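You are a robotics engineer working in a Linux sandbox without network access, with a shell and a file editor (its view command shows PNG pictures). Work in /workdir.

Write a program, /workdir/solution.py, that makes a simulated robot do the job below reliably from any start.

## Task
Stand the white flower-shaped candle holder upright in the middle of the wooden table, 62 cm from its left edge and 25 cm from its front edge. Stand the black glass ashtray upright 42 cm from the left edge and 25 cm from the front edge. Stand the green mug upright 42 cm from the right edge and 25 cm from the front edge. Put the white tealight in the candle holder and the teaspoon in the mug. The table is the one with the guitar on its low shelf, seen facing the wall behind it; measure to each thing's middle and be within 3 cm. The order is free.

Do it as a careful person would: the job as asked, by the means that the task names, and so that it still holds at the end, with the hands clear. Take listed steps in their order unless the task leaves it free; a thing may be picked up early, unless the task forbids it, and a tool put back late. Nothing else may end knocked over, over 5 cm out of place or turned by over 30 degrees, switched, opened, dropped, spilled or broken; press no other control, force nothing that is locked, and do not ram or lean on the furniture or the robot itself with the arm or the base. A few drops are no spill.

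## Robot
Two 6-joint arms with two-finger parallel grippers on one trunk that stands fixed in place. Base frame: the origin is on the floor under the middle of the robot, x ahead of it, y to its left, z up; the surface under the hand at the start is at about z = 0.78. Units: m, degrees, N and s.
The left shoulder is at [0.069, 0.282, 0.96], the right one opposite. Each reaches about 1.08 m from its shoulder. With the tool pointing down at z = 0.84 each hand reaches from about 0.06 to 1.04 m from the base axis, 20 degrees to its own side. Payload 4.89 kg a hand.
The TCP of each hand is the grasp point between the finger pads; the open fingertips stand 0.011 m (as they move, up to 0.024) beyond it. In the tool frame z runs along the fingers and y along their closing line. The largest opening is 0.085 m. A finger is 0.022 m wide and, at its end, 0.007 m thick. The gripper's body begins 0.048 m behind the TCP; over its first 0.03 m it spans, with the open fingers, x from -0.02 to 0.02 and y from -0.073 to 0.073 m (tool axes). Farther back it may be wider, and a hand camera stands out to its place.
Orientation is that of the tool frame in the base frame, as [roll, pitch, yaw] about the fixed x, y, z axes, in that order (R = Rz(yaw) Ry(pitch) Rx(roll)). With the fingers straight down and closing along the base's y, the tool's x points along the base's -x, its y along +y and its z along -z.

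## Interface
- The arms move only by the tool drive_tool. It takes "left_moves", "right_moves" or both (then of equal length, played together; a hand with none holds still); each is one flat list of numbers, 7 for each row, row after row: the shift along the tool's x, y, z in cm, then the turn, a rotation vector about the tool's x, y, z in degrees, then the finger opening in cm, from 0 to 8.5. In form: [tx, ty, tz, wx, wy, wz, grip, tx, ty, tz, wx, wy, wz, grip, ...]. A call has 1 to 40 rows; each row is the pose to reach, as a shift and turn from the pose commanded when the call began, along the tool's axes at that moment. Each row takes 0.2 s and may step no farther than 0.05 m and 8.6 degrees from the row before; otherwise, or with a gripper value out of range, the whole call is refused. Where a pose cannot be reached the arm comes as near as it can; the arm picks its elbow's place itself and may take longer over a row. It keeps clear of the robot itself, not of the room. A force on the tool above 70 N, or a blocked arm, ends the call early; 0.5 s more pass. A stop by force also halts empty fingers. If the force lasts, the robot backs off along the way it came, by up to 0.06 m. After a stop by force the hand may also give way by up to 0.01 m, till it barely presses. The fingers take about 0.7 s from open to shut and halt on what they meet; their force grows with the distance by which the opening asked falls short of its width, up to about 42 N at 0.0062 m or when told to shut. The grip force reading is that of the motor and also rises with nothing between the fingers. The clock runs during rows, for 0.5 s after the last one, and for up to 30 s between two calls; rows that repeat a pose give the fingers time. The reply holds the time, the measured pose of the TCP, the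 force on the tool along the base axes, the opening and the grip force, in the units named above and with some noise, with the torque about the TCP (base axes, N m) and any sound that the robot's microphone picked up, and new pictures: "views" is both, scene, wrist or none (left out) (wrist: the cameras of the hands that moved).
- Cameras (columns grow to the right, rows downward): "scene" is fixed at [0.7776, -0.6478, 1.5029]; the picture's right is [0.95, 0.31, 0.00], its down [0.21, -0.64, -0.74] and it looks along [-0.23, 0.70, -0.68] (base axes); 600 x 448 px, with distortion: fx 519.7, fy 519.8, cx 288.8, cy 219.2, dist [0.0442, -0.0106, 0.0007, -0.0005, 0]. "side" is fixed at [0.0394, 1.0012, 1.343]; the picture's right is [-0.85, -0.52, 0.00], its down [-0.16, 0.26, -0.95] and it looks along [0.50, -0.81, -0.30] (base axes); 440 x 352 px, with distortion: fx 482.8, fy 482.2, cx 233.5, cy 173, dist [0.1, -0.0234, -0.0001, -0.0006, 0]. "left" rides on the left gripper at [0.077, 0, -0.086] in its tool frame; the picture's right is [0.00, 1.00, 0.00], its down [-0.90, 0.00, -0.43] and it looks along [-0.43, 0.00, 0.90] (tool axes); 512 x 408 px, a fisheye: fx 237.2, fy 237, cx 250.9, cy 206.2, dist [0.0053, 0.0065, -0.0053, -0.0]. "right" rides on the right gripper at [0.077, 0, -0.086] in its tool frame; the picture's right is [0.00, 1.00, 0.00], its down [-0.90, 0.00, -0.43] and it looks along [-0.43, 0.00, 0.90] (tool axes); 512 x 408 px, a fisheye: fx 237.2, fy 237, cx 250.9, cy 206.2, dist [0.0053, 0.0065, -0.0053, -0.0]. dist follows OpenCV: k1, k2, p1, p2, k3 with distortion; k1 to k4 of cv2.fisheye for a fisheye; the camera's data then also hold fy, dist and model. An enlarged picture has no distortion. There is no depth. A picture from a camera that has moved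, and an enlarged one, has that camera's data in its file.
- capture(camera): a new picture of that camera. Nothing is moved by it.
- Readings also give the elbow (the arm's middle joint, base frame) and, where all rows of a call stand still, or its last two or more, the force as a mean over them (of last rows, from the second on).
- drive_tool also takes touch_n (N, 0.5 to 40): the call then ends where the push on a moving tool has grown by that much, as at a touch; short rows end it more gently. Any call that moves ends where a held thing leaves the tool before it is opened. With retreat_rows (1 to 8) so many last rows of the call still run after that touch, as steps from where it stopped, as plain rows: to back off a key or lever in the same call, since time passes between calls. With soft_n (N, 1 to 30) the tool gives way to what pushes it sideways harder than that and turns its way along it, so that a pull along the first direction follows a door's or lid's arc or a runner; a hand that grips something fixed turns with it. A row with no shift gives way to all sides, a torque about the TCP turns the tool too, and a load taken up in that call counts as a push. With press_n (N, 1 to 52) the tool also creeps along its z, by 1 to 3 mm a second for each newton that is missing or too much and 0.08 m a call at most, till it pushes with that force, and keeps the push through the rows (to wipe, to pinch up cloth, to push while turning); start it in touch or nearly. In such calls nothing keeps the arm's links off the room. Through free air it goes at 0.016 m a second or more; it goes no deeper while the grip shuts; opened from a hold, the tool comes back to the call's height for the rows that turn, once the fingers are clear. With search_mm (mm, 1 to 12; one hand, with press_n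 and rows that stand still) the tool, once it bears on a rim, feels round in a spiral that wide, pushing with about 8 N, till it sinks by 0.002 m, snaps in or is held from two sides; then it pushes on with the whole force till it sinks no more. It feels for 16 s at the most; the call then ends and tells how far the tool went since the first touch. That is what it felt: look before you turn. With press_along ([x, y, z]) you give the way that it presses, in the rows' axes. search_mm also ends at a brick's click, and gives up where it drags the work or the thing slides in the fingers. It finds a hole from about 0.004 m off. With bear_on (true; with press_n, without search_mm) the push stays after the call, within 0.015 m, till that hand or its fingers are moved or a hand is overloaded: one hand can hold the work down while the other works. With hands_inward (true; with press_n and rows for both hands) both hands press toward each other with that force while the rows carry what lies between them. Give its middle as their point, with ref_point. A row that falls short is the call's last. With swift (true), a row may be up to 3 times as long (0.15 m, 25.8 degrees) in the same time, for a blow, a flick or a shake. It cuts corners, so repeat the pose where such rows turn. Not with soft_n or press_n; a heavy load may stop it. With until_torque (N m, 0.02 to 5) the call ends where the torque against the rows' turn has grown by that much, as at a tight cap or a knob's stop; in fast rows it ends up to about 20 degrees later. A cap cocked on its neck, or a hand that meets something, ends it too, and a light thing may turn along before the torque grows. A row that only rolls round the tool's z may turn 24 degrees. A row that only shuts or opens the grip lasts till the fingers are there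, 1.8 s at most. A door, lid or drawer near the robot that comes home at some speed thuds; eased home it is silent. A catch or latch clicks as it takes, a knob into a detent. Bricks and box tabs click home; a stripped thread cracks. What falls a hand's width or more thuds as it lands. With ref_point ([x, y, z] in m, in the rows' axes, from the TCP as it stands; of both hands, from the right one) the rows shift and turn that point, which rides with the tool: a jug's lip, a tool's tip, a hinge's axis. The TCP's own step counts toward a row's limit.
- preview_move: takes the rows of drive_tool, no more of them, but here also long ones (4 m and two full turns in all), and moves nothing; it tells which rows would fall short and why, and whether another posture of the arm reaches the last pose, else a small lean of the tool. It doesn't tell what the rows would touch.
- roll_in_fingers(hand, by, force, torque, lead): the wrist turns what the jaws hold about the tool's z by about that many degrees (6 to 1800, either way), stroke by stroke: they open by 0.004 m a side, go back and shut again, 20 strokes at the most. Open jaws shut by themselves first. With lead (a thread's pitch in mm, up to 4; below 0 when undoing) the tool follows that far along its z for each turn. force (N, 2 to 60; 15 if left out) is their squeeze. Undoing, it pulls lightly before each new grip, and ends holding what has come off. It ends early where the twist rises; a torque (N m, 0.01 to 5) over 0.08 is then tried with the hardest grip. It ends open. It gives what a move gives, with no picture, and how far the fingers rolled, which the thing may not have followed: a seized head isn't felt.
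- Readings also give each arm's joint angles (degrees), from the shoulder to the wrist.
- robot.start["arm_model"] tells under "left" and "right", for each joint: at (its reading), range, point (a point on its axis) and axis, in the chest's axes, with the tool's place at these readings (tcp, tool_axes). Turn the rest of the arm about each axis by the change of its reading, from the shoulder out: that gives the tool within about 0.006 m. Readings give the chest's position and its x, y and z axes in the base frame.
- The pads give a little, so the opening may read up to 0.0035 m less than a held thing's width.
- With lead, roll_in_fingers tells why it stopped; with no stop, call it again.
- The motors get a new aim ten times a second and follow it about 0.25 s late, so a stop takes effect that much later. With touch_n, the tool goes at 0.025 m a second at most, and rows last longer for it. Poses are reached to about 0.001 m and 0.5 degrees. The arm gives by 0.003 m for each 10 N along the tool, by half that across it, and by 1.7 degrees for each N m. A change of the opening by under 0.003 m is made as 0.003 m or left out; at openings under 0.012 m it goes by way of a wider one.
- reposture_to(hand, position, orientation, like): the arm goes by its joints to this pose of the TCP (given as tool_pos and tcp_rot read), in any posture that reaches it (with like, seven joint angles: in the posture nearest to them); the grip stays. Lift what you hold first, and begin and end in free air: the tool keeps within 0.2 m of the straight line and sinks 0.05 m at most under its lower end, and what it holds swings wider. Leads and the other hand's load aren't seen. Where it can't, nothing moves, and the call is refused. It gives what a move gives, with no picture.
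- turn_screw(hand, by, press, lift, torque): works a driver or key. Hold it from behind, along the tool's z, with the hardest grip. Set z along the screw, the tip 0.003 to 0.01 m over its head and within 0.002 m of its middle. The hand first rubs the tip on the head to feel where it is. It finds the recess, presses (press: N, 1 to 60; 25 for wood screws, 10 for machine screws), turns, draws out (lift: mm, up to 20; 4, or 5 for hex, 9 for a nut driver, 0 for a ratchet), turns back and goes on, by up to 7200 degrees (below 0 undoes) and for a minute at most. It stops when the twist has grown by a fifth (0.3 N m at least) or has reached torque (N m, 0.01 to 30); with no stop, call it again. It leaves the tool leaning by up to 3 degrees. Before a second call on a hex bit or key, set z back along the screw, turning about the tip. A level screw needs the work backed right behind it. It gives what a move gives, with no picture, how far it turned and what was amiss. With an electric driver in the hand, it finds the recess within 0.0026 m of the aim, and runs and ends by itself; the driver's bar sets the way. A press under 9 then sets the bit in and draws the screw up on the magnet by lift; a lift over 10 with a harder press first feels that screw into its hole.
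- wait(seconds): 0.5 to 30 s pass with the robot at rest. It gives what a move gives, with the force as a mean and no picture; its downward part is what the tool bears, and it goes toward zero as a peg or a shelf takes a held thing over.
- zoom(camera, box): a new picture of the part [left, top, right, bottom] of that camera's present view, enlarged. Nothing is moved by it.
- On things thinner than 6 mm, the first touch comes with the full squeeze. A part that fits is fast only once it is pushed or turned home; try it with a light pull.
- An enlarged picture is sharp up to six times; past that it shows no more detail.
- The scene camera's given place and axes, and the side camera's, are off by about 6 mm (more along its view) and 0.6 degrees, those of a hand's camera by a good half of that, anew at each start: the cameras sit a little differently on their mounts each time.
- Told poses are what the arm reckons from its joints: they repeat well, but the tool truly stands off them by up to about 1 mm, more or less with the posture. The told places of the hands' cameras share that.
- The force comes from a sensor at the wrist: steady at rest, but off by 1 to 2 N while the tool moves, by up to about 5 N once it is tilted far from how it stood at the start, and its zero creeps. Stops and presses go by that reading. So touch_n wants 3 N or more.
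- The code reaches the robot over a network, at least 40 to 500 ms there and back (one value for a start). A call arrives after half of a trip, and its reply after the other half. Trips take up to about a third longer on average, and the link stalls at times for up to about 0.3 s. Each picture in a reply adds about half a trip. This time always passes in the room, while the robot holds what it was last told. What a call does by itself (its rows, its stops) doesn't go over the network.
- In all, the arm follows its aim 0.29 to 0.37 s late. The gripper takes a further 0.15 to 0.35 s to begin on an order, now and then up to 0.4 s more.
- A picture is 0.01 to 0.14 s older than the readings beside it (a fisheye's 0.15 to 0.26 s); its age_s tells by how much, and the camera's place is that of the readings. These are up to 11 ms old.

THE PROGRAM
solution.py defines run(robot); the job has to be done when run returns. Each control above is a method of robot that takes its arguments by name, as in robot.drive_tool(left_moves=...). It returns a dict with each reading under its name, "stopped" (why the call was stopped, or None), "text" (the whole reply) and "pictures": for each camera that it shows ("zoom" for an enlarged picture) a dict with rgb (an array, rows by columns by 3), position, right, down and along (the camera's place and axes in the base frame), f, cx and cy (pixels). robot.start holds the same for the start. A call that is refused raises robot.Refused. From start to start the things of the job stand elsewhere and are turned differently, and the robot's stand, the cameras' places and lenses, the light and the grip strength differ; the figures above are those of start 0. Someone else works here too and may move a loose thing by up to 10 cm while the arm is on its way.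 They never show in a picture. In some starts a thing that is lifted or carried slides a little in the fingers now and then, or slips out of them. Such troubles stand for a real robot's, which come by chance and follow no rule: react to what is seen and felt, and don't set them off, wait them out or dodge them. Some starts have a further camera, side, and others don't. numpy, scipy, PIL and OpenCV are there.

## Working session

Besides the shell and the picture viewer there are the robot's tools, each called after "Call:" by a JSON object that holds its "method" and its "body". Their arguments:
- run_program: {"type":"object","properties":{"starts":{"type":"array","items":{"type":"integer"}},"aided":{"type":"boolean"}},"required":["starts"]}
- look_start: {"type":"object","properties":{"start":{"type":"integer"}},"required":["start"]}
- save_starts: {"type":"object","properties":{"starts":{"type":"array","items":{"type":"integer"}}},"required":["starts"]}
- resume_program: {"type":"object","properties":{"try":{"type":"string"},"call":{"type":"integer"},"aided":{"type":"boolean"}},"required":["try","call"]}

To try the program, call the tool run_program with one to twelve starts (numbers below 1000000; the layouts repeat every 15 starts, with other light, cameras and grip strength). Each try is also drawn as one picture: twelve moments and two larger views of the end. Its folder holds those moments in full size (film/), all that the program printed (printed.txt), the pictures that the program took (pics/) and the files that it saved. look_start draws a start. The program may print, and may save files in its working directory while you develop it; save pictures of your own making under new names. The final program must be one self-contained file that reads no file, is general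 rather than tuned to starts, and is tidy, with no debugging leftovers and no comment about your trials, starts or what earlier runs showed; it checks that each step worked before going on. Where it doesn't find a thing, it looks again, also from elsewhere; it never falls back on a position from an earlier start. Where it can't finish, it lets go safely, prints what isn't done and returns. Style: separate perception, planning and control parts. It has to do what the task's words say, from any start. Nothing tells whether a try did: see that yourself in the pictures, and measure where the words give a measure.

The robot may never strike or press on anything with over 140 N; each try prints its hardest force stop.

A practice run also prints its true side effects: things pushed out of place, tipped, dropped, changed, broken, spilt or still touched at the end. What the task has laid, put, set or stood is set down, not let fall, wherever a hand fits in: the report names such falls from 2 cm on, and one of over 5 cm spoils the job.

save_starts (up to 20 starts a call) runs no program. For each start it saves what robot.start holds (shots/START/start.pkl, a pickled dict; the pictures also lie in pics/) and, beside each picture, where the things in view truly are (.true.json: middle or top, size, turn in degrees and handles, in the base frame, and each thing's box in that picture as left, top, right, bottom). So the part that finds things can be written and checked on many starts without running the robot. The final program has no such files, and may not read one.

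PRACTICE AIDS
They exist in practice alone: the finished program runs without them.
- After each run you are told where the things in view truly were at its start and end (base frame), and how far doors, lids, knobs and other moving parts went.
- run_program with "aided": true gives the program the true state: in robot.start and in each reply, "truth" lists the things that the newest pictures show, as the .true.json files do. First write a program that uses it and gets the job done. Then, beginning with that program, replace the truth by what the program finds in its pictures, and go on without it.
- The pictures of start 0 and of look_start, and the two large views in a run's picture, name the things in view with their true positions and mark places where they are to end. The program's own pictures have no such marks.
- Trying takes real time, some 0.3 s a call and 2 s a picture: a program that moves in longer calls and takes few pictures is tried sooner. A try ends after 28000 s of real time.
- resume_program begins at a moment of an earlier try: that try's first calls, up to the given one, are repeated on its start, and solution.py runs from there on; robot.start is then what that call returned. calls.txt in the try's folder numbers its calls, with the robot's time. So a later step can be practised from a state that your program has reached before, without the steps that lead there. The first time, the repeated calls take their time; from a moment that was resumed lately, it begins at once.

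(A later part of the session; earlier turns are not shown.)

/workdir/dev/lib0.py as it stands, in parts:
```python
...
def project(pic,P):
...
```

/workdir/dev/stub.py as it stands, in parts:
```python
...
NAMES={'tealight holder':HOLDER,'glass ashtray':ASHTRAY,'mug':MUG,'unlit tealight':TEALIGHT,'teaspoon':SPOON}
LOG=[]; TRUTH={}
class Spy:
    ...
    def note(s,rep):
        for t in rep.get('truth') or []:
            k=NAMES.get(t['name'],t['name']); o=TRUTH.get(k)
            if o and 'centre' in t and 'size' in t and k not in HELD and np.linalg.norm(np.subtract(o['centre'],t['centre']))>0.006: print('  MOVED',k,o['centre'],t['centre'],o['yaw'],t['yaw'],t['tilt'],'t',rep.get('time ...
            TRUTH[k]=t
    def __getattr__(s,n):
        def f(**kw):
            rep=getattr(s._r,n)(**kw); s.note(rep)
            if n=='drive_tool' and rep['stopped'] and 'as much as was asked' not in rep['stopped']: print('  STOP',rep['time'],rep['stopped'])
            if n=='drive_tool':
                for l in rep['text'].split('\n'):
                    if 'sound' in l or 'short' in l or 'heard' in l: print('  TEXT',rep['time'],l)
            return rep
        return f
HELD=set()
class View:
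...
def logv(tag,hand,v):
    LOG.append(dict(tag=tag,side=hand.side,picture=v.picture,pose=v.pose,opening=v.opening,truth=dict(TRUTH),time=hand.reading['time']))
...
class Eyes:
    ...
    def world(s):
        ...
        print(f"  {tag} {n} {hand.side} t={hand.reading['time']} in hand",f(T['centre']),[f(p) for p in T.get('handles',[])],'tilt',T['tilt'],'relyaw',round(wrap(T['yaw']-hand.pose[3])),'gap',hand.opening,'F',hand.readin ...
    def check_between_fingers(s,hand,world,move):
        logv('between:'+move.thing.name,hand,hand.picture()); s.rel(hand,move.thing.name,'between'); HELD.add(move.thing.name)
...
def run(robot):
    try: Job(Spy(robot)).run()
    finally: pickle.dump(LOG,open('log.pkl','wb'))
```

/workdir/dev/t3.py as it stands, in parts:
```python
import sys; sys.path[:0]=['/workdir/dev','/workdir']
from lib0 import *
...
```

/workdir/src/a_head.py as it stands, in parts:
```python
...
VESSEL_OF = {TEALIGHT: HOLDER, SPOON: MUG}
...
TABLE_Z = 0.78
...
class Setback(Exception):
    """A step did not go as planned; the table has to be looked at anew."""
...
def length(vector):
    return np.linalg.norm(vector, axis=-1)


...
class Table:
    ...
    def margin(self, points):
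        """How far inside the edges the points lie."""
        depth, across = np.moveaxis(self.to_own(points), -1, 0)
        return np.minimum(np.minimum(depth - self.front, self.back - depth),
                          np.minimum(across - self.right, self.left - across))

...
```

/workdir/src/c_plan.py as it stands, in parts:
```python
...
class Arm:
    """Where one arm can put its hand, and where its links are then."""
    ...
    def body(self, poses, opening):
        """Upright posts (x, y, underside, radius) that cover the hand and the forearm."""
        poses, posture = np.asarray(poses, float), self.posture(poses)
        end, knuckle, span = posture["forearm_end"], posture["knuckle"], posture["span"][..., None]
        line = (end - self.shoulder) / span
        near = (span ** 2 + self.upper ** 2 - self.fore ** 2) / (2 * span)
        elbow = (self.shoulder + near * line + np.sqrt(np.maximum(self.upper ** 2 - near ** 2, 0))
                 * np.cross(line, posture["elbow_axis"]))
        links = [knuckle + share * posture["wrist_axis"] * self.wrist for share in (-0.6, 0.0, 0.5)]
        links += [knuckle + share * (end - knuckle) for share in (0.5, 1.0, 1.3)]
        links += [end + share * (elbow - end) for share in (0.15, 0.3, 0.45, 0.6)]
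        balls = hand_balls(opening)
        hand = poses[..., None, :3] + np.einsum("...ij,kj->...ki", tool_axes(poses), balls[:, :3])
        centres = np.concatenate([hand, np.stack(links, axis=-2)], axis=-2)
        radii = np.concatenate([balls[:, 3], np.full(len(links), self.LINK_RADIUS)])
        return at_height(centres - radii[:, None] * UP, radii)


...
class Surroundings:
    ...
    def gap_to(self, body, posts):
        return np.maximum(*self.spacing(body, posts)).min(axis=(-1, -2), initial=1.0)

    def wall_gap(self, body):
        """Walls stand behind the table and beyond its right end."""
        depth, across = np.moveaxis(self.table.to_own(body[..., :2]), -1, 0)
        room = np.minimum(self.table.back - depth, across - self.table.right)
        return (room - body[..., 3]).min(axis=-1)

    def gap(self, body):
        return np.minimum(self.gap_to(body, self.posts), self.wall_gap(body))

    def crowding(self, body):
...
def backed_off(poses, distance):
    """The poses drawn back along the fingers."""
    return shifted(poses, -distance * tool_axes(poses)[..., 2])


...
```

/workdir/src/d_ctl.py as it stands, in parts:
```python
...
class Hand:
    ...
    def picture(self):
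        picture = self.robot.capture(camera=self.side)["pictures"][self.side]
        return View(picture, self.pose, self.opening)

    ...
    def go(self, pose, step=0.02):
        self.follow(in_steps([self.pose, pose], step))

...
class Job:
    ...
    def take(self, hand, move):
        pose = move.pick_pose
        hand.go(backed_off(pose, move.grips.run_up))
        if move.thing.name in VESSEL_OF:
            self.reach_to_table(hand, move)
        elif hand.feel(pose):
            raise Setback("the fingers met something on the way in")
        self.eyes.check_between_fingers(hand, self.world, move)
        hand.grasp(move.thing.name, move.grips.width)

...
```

```bash
cd /workdir && ls runs/008_start1/film runs/008_start1 && python3 - <<'E'
import pickle,sys,numpy as np,cv2
sys.path.insert(0,'.')
exec(open('src/a_head.py').read()); exec(open('src/c_plan.py').read())
st=pickle.load(open('shots/1/start.pkl','rb'))
a=Arm('left',st); print(a.shoulder,a.upper,a.fore,a.offset,a.wrist,a.tool)
print(np.round(st['arm_model']['left']['point'],3)); print(np.round(st['arm_model']['left']['axis'],3))
E
grep -n "13[0-9]\.\|14[0-9]\." runs/008_start1/calls.txt
```

```text
runs/008_start1:
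calls.txt
film
film.png
log.pkl
pics
printed.txt
solution.py

runs/008_start1/film:
00_0s.png
01_27s.png
02_39s.png
03_61s.png
04_76s.png
05_94s.png
06_108s.png
07_136s.png
08_155s.png
09_186s.png
10_210s.png
11_241s.png
[0.060084 0.419888 0.96    ] 0.4250402769182978 0.3920068380067718 -0.13398200999999998 0.10002539794292244 0.24208903283864636
[[0.06  0.42  0.   ]
 [0.011 0.291 0.   ]
 [0.011 0.291 0.   ]
 [0.044 0.419 0.425]
 [0.409 0.28  0.463]
 [0.364 0.161 0.463]
 [0.457 0.126 0.363]]
[[ 0.     0.    -1.   ]
 [ 0.355  0.935  0.   ]
 [ 0.     0.     0.   ]
 [ 0.355  0.935  0.   ]
 [-0.355 -0.935  0.   ]
 [ 0.935 -0.355 -0.   ]
 [ 0.    -0.     1.   ]]
81:81 131.5 s drive_tool
82:82 131.6 s capture
83:83 136.0 s drive_tool
84:84 136.2 s capture
85:85 139.2 s drive_tool
86:86 141.8 s drive_tool
87:87 144.2 s drive_tool
88:88 147.0 s drive_tool
89:89 147.1 s capture
90:90 148.5 s drive_tool
```

```bash
cd /workdir && python3 - <<'E'
import pickle,sys,numpy as np,cv2
sys.path.insert(0,'.'); sys.path.insert(0,'dev')
from lib0 import project
exec(open('src/a_head.py').read()); exec(open('src/c_plan.py').read())
L=pickle.load(open('runs/008_start1/log.pkl','rb'))
st=pickle.load(open('shots/1/start.pkl','rb'))
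pic=st['pictures']['scene']
im=cv2.imread('runs/008_start1/film/07_136s.png'); print(im.shape,pic['rgb'].shape)
s=3; big=cv2.resize(im,None,fx=s,fy=s,interpolation=cv2.INTER_CUBIC)
l=[l for l in L if l['tag']=='load:teaspoon'][1]
a=Arm('left',st); b=a.body(l['pose'],0.008)
k=im.shape[1]/pic['rgb'].shape[1]
for x,y,z,r in b:
    c=np.array([x,y,z+r]); u=project(pic,c[None])[0]; d=(c-pic['position'])@np.array(pic['along'])
    cv2.circle(big,tuple(int(v) for v in (u+0.5)*s*k),int(r/d*pic['f']*s*k),(0,255,0),1)
cv2.imwrite('v/a.png',big[100:900,200:1500])
E
```

```text
(400, 640, 3) (448, 600, 3)
```

View /workdir/v/a.png

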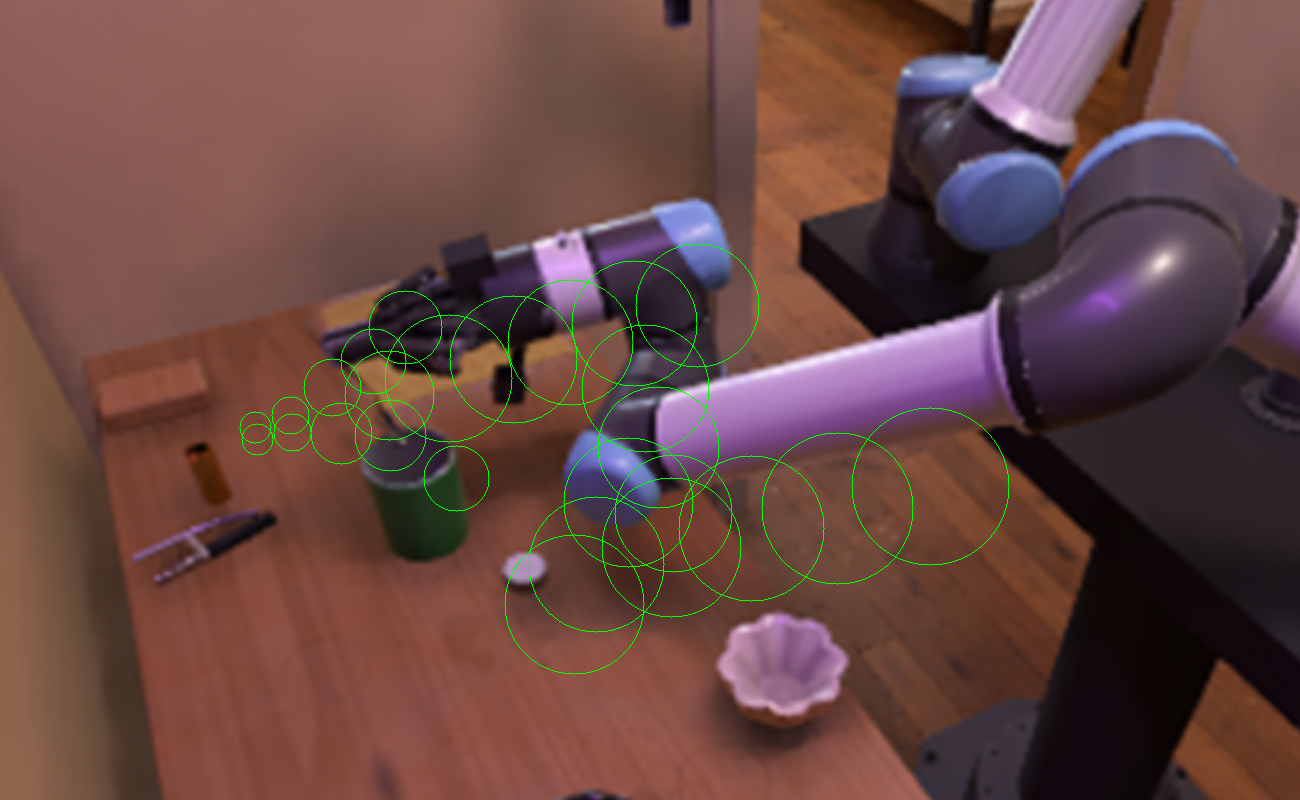

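```bash
cd /workdir && python3 - <<'E'
import pickle,sys,numpy as np,cv2
sys.path.insert(0,'.'); sys.path.insert(0,'dev')
from lib0 import project
exec(open('src/a_head.py').read()); exec(open('src/c_plan.py').read())
L=pickle.load(open('runs/008_start1/log.pkl','rb'))
st=pickle.load(open('shots/1/start.pkl','rb'))
pic=st['pictures']['scene']
im=cv2.imread('runs/008_start1/film/07_136s.png')[:,52:588]
s=3; big=cv2.resize(im,None,fx=s,fy=s,interpolation=cv2.INTER_CUBIC)
l=[l for l in L if l['tag']=='load:teaspoon'][1]
a=Arm('left',st); b=a.body(l['pose'],0.008)
k=400/448
for x,y,z,r in b:
    c=np.array([x,y,z+r]); u=project(pic,c[None])[0]; d=(c-pic['position'])@np.array(pic['along'])
    cv2.circle(big,tuple(int(v) for v in (u+0.5)*s*k),int(r/d*pic['f']*s*k),(0,255,0),1)
cv2.imwrite('v/a.png',big[100:900,50:1350])
E
```

```text
(no output)
```

View /workdir/v/a.png

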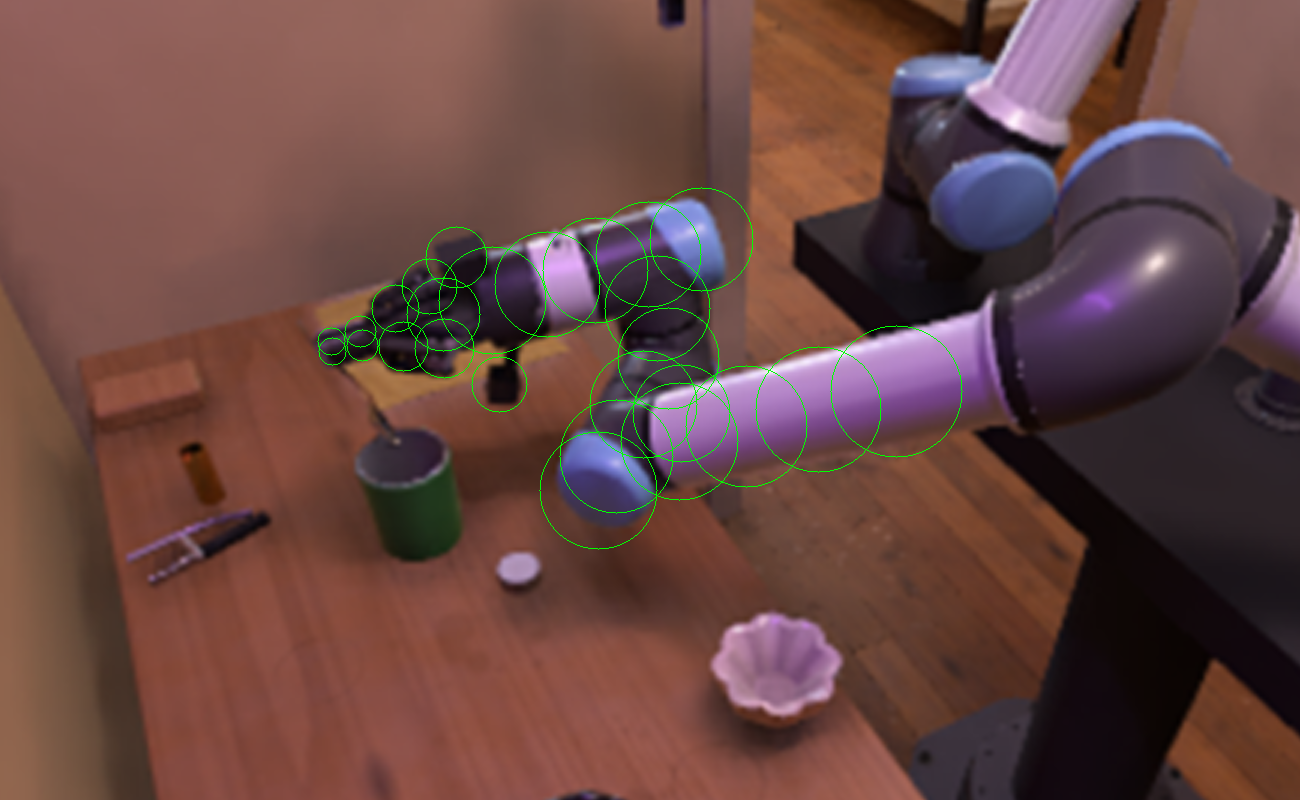

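```bash
cd /workdir && cat mont.py && cat > dev/logs.py <<'E'
import pickle,glob,sys,numpy as np,cv2
sys.path.insert(0,'/workdir'); sys.path.insert(0,'/workdir/dev')
from mont import mont
def load(run): return pickle.load(open(f'/workdir/runs/{run}/log.pkl','rb'))
def grid(ims,out,cols,scale=1,labels=None):
    ims=[cv2.resize(np.ascontiguousarray(i),None,fx=scale,fy=scale,interpolation=cv2.INTER_AREA if scale<1 else cv2.INTER_CUBIC) for i in ims]
    ims=[np.dstack([i]*3) if i.ndim==2 else i for i in ims]
    h=max(i.shape[0] for i in ims); w=max(i.shape[1] for i in ims); rows=-(-len(ims)//cols)
    M=np.zeros((rows*h,cols*w,3),np.uint8)
    for k,i in enumerate(ims):
        y,x=k//cols*h,k%cols*w; M[y:y+i.shape[0],x:x+i.shape[1]]=i
        if labels: cv2.putText(M,str(labels[k]),(x+3,y+12),0,0.42,(255,255,0),1,cv2.LINE_AA)
    cv2.imwrite('/workdir/v/'+out,M[...,::-1])
E
python3 - <<'E'
import sys; sys.path.insert(0,'dev')
from logs import *
ims=[];lab=[]
for r in ['008_start1','008_start2','008_start3','008_start4']:
    L=[l for l in load(r) if l['tag']=='survey']
    for l in L[:2]+L[-2:-1]: ims.append(l['picture']['rgb']); lab.append(r+l['side'])
grid(ims,'a.png',3,1,lab)
E
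```

```text
import sys,cv2,numpy as np
def mont(files,out,cols=3,scale=1.0,labels=None):
    ims=[cv2.imread(f) if isinstance(f,str) else f for f in files]
    ims=[cv2.resize(i,None,fx=scale,fy=scale,interpolation=cv2.INTER_AREA if scale<1 else cv2.INTER_CUBIC) for i in ims]
    h=max(i.shape[0] for i in ims);w=max(i.shape[1] for i in ims)
    rows=(len(ims)+cols-1)//cols
    M=np.zeros((rows*h,cols*w,3),np.uint8)
    for k,i in enumerate(ims):
        r,c=divmod(k,cols);M[r*h:r*h+i.shape[0],c*w:c*w+i.shape[1]]=i
        l=labels[k] if labels else (files[k][-30:] if isinstance(files[k],str) else str(k))
        cv2.putText(M,l,(c*w+3,r*h+12),0,0.4,(0,255,255),1)
    cv2.imwrite(out,M)
if __name__=='__main__':
    mont(sys.argv[4:],sys.argv[1],int(sys.argv[2]),float(sys.argv[3]))
```

View /workdir/v/a.png

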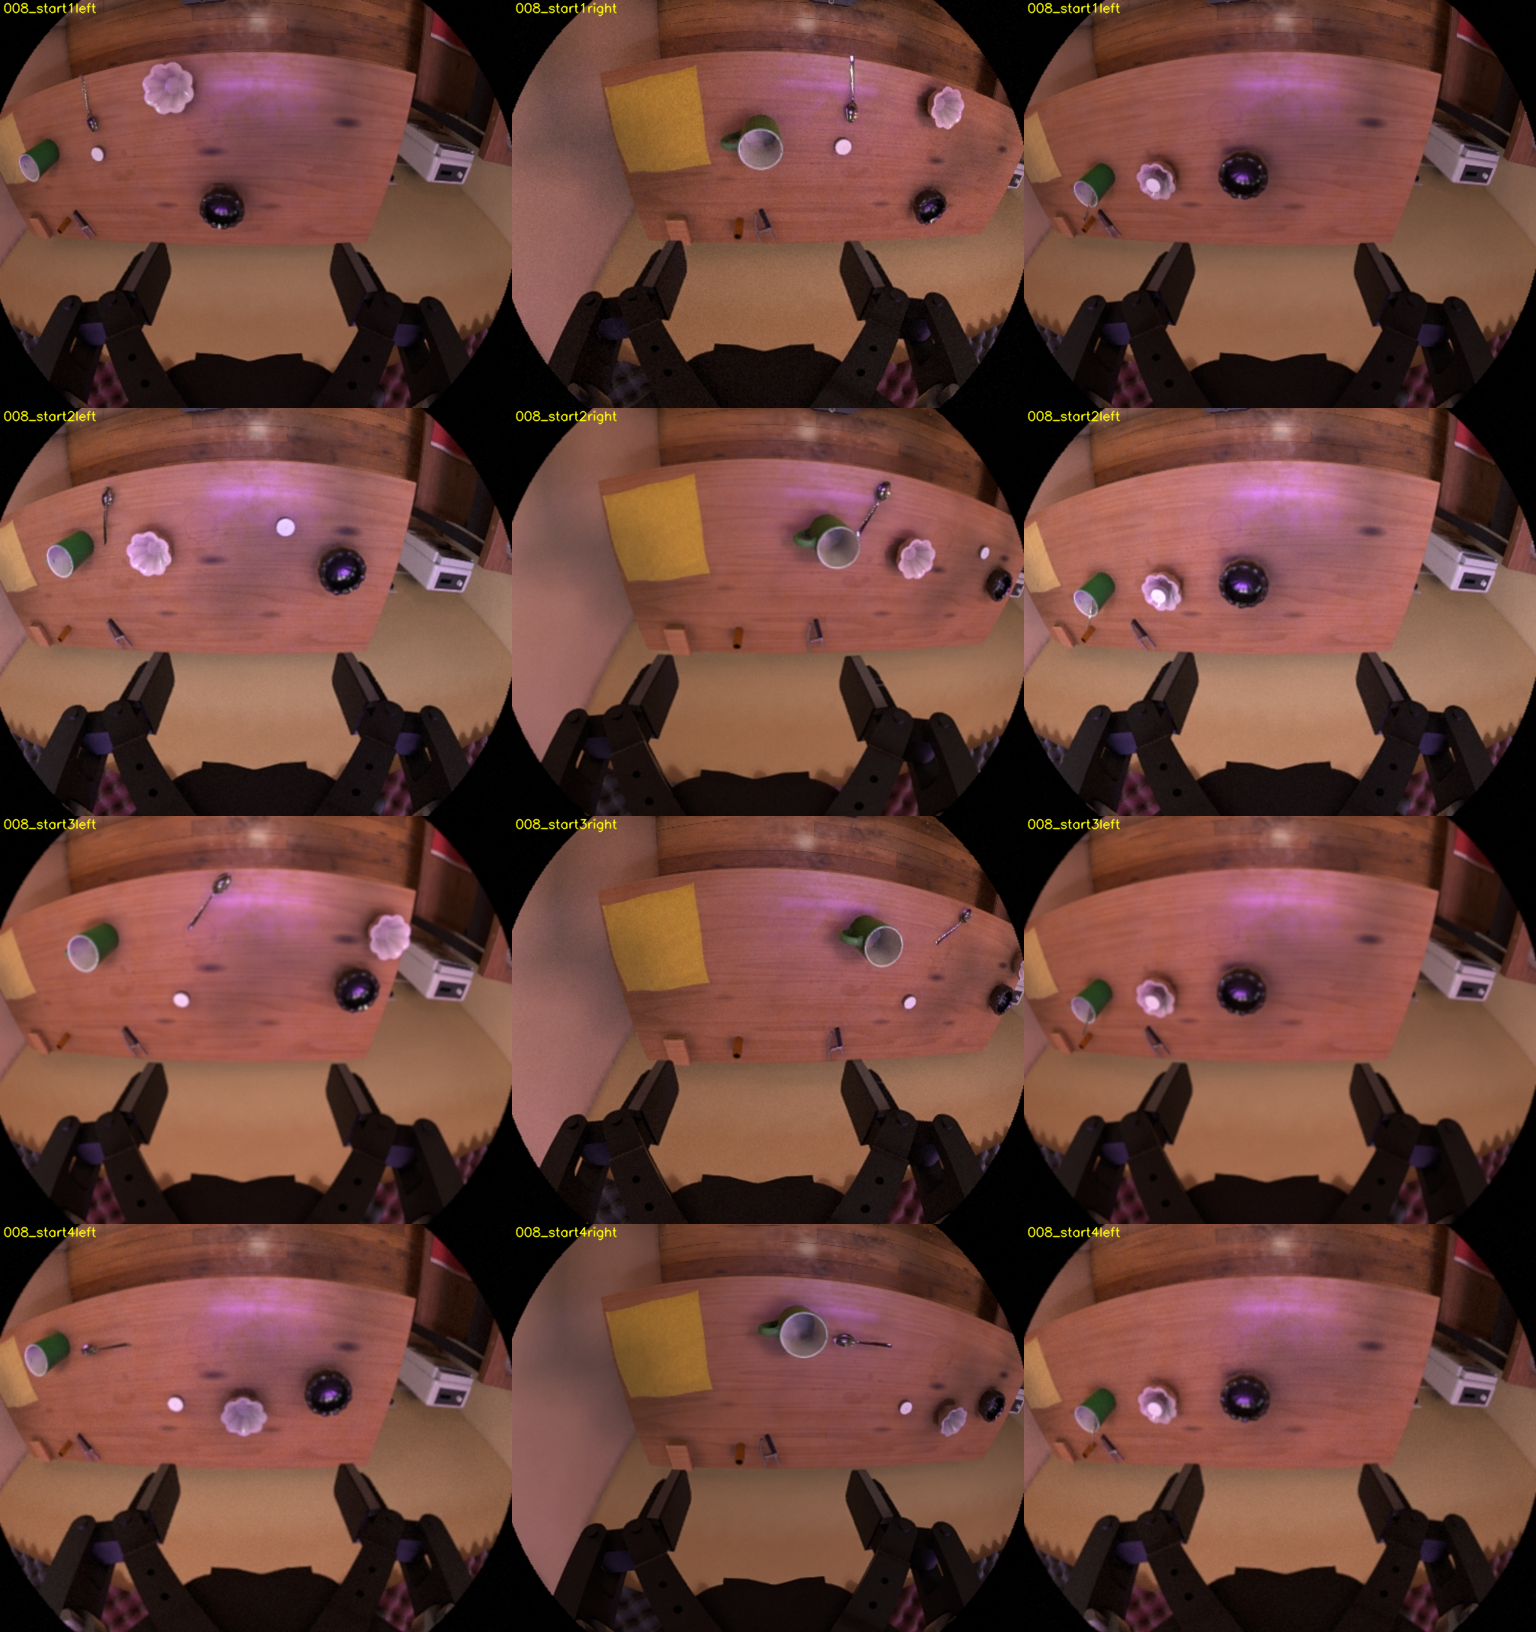

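```bash
cd /workdir && python3 - <<'E'
import re
p='src/c_plan.py'; s=open(p).read()
s=s.replace("for share in (-0.6, 0.0, 0.5)]","for share in (-0.3, 0.2, 0.6)]")
s=s.replace('''    def gap(self, body):
        return np.minimum(self.gap_to(body, self.posts), self.wall_gap(body))
''','''    def table_gap(self, body):
        """Room between the table top and the arm's links; the hand itself has to come close."""
        room = np.maximum(body[..., 2] - TABLE_Z, -self.table.margin(body[..., :2]) - body[..., 3])
        return np.where(body[..., 3] == Arm.LINK_RADIUS, room, 1.0).min(axis=-1)

    def gap(self, body):
        return np.min([self.gap_to(body, self.posts), self.wall_gap(body), self.table_gap(body)], axis=0)
''')
open(p,'w').write(s)
p='src/d_ctl.py'; s=open(p).read()
s=s.replace('''        hand.go(backed_off(pose, move.grips.run_up))
        if move.thing.name in VESSEL_OF:''','''        hand.go(backed_off(pose, move.grips.run_up))
        self.eyes.last_look(hand, self.world, move)
        if move.thing.name in VESSEL_OF:''')
open(p,'w').write(s)
p='dev/stub.py'; s=open(p).read()
s=s.replace('''    def check_between_fingers(s''','''    def last_look(s,hand,world,move):
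        logv('runup:'+move.thing.name,hand,hand.picture())
        if length(s.world().things[move.thing.name].xy-move.thing.xy)>0.008: raise Setback('it has been moved')
    def check_between_fingers(s''')
s=s.replace('''rep=getattr(s._r,n)(**kw); s.note(rep)''','''rep=getattr(s._r,n)(**kw); s.note(rep); CALLS.append((n,{k:v for k,v in rep.items() if k not in('pictures','truth','arm_model')},{k:TRUTH[k] for k in NAMES.values() if k in TRUTH}))''')
s=s.replace("LOG=[];","LOG=[]; CALLS=[];").replace("finally: pickle.dump(LOG,open('log.pkl','wb'))","finally:\n        pickle.dump(LOG,open('log.pkl','wb')); pickle.dump(CALLS,open('calls.pkl','wb')); print('.'*2400); print('\\n'.join(EVENTS))")
s=s.replace("HELD=set()","HELD=set(); EVENTS=[]\n_print=print\ndef print(*a):\n    t=' '.join(map(str,a)); _print(t)\n    if not t.startswith(('  between','  load','  end','survey','touch','set at','dip at','...')): EVENTS.append(t[:200])")
s=s.replace("print('.'*2400); print('\\n'.join(EVENTS))","_print(' '*2400); _print('\\n'.join(EVENTS))")
open('dev/stub.py','w').write(s)
E
cat dev/tplan.py; python3 dev/tplan.py 2>&1 | cut -c1-330
```

```text
import pickle,json,glob,sys,time
exec(open('src/a_head.py').read()+open('src/c_plan.py').read())
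NAMES={'tealight holder':HOLDER,'glass ashtray':ASHTRAY,'mug':MUG,'unlit tealight':TEALIGHT,'teaspoon':SPOON}
def world_of(i):
    T={}
    for f in glob.glob(f'shots/{i}/pics/*.true.json'):
        for t in json.load(open(f))['things']: T[t['name']]=t
    c=T['guitar table']['top']; w=World(Table(0,c[0]-0.25,c[0]+0.25,c[1]-0.622,c[1]+0.622))
    for k,n in NAMES.items():
        xy=np.array(T[k]['centre'][:2]); 
        if n==MUG: xy=xy-0.019*unit(T[k]['yaw'])
        w.things[n]=Thing(n,xy,T[k]['yaw'])
    w.clutter=np.array([[c[0]+0.176,c[1]-0.25,0.845,0.05],[c[0]+0.16,c[1]-0.33,0.845,0.015]])
    return w
def simulate(P,w,verbose=True):
    out=[]
    for k in range(10):
        t=time.time(); m=P.next_move(w)
        if m is None: break
        path=m.path
        out.append(f"{m.thing.name[:6]}:{m.arm.side[0]} c{m.cost:.1f} yaw{m.grip[3]:.0f} ln{length(m.grip[4:]):.0f} t{m.turn:.0f} h{(path[:,2].max()-m.pick_pose[2])*100:.1f} {time.time()-t:.1f}s")
        w=m.outcome(w)
    return all(P.is_done(w,n) for n in ORDER),out
if __name__=='__main__':
  for i in range(15):
    s=pickle.load(open(f'shots/{i}/start.pkl','rb'))
    arms={k:Arm(k,s) for k in SIDES}; P=Planner(arms)
    if 0:
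        for k,a in arms.items():
            p=a.pose_of(s[k+'_tool_pos'],Rotation.from_euler('xyz',s[k+'_tcp_rot'],degrees=True).as_matrix()); po=a.posture(p)
            print(vars(a),p,po['roll'],po['span'],a.span(s[k+'_joint angles'][3]),s[k+'_joint angles'])
    ok,out=simulate(P,world_of(i)); print(i,ok,' | '.join(out))
0 True ashtra:l c0.0 yaw-0 ln0 t0 h2.5 4.5s | mug:r c0.0 yaw-0 ln0 t0 h2.5 2.1s | teaspo:r c1.7 yaw173 ln0 t-165 h11.5 1.6s | candle:l c0.3 yaw-135 ln57 t0 h2.5 0.3s | tealig:r c0.3 yaw90 ln0 t0 h7.0 0.2s
1 True candle:r c0.2 yaw143 ln57 t-15 h2.5 9.9s | ashtra:l c0.0 yaw-15 ln0 t0 h2.5 6.6s | tealig:l c0.3 yaw-150 ln0 t0 h7.0 3.2s | mug:r c0.0 yaw0 ln0 t0 h2.5 1.1s | teaspo:l c1.6 yaw-175 ln0 t-15 h2.5 6.4s | teaspo:l c6.5 yaw-190 ln10 t90 h11.5 0.8s
2 True candle:l c0.0 yaw60 ln57 t0 h2.5 5.4s | ashtra:l c0.0 yaw-0 ln0 t0 h2.5 4.6s | mug:r c0.0 yaw15 ln0 t0 h2.5 3.1s | tealig:l c0.2 yaw75 ln0 t0 h7.0 1.9s | teaspo:r c0.1 yaw-20 ln0 t15 h11.5 0.2s
3 True mug:r c0.0 yaw15 ln0 t0 h2.5 5.6s | teaspo:r c0.2 yaw-39 ln0 t30 h11.5 3.2s | candle:l c0.5 yaw-112 ln57 t-30 h2.5 0.5s | tealig:r c0.2 yaw60 ln0 t0 h7.0 0.3s | ashtra:l c0.0 yaw0 ln0 t0 h2.5 0.1s
4 True mug:r c0.0 yaw-0 ln0 t0 h2.5 3.8s | teaspo:r c0.6 yaw88 ln0 t-75 h11.5 2.8s | candle:l c1.1 yaw-120 ln57 t-30 h3.3 0.7s | ashtra:l c0.0 yaw0 ln0 t0 h2.5 0.2s | tealig:r c1.2 yaw60 ln0 t0 h7.0 0.0s
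5 True mug:r c0.1 yaw-60 ln0 t0 h2.5 9.7s | teaspo:r c0.1 yaw-6 ln0 t0 h11.5 6.0s | candle:l c0.0 yaw75 ln57 t0 h2.5 1.9s | tealig:l c1.0 yaw60 ln0 t0 h7.0 1.8s | ashtra:l c0.0 yaw-0 ln0 t0 h2.5 0.1s
6 True candle:r c0.2 yaw-75 ln57 t0 h2.5 8.0s | ashtra:l c0.0 yaw-0 ln0 t0 h2.5 4.9s | mug:r c0.0 yaw-0 ln0 t0 h2.5 2.0s | tealig:r c0.3 yaw75 ln0 t0 h7.0 1.4s | teaspo:r c0.8 yaw94 ln0 t-90 h11.5 0.3s
7 True mug:r c0.0 yaw-0 ln0 t0 h2.5 9.5s | teaspo:r c1.4 yaw169 ln0 t-165 h11.5 6.2s | candle:l c0.6 yaw-112 ln57 t-45 h2.5 2.1s | tealig:r c0.2 yaw30 ln0 t0 h7.0 1.3s | ashtra:l c0.0 yaw0 ln0 t0 h2.5 0.1s
8 True mug:r c0.0 yaw15 ln0 t0 h2.5 8.0s | teaspo:r c0.5 yaw89 ln0 t-75 h11.5 5.2s | candle:l c0.2 yaw112 ln57 t-15 h2.5 1.9s | ashtra:l c0.0 yaw0 ln0 t0 h2.5 1.8s | tealig:l c1.0 yaw75 ln0 t0 h7.0 0.8s
9 True mug:r c0.2 yaw15 ln0 t0 h2.5 6.1s | teaspo:r c0.8 yaw8 ln0 t0 h11.5 4.8s | candle:l c0.9 yaw52 ln57 t15 h2.5 2.3s | ashtra:l c0.0 yaw0 ln0 t0 h2.5 1.9s | tealig:r c2.1 yaw15 ln0 t0 h7.9 0.8s
10 True mug:r c0.4 yaw15 ln0 t0 h3.2 8.0s | teaspo:r c5.3 yaw-7 ln10 t0 h11.5 3.5s | candle:l c0.0 yaw75 ln57 t0 h2.5 1.6s | ashtra:l c0.0 yaw0 ln0 t0 h2.5 1.2s | tealig:r c0.4 yaw75 ln0 t0 h7.0 0.5s
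11 True candle:l c0.0 yaw60 ln57 t0 h2.5 5.7s | ashtra:l c0.0 yaw0 ln0 t0 h2.5 4.0s | tealig:r c0.1 yaw-90 ln0 t0 h7.0 1.7s | mug:r c0.0 yaw15 ln0 t0 h2.5 0.4s | teaspo:r c1.6 yaw175 ln0 t-165 h11.5 0.3s
12 True mug:r c0.0 yaw0 ln0 t0 h2.5 6.6s | teaspo:r c0.6 yaw89 ln0 t-75 h11.5 4.3s | candle:l c0.1 yaw90 ln57 t0 h2.5 1.5s | ashtra:l c0.0 yaw-0 ln0 t0 h2.5 1.4s | tealig:r c0.3 yaw90 ln0 t0 h7.0 0.6s
13 True candle:l c0.0 yaw68 ln57 t0 h2.5 6.1s | ashtra:l c0.0 yaw-0 ln0 t0 h2.5 4.5s | mug:r c0.0 yaw30 ln0 t0 h2.5 2.1s | tealig:r c0.1 yaw105 ln0 t0 h7.0 1.6s | teaspo:r c0.4 yaw69 ln0 t-60 h11.5 0.2s
14 True mug:r c0.0 yaw-0 ln0 t0 h2.5 3.3s | teaspo:r c0.8 yaw9 ln0 t0 h11.5 2.9s | candle:l c0.0 yaw75 ln57 t0 h2.5 2.0s | tealig:l c1.0 yaw60 ln0 t0 h7.0 1.7s | ashtra:l c0.0 yaw0 ln0 t0 h2.5 0.1s
```

```bash
cd /workdir && cat src/a_head.py src/c_plan.py src/d_ctl.py dev/stub.py > solution.py && python3 -c "import solution"
```

```text
(no output)
```

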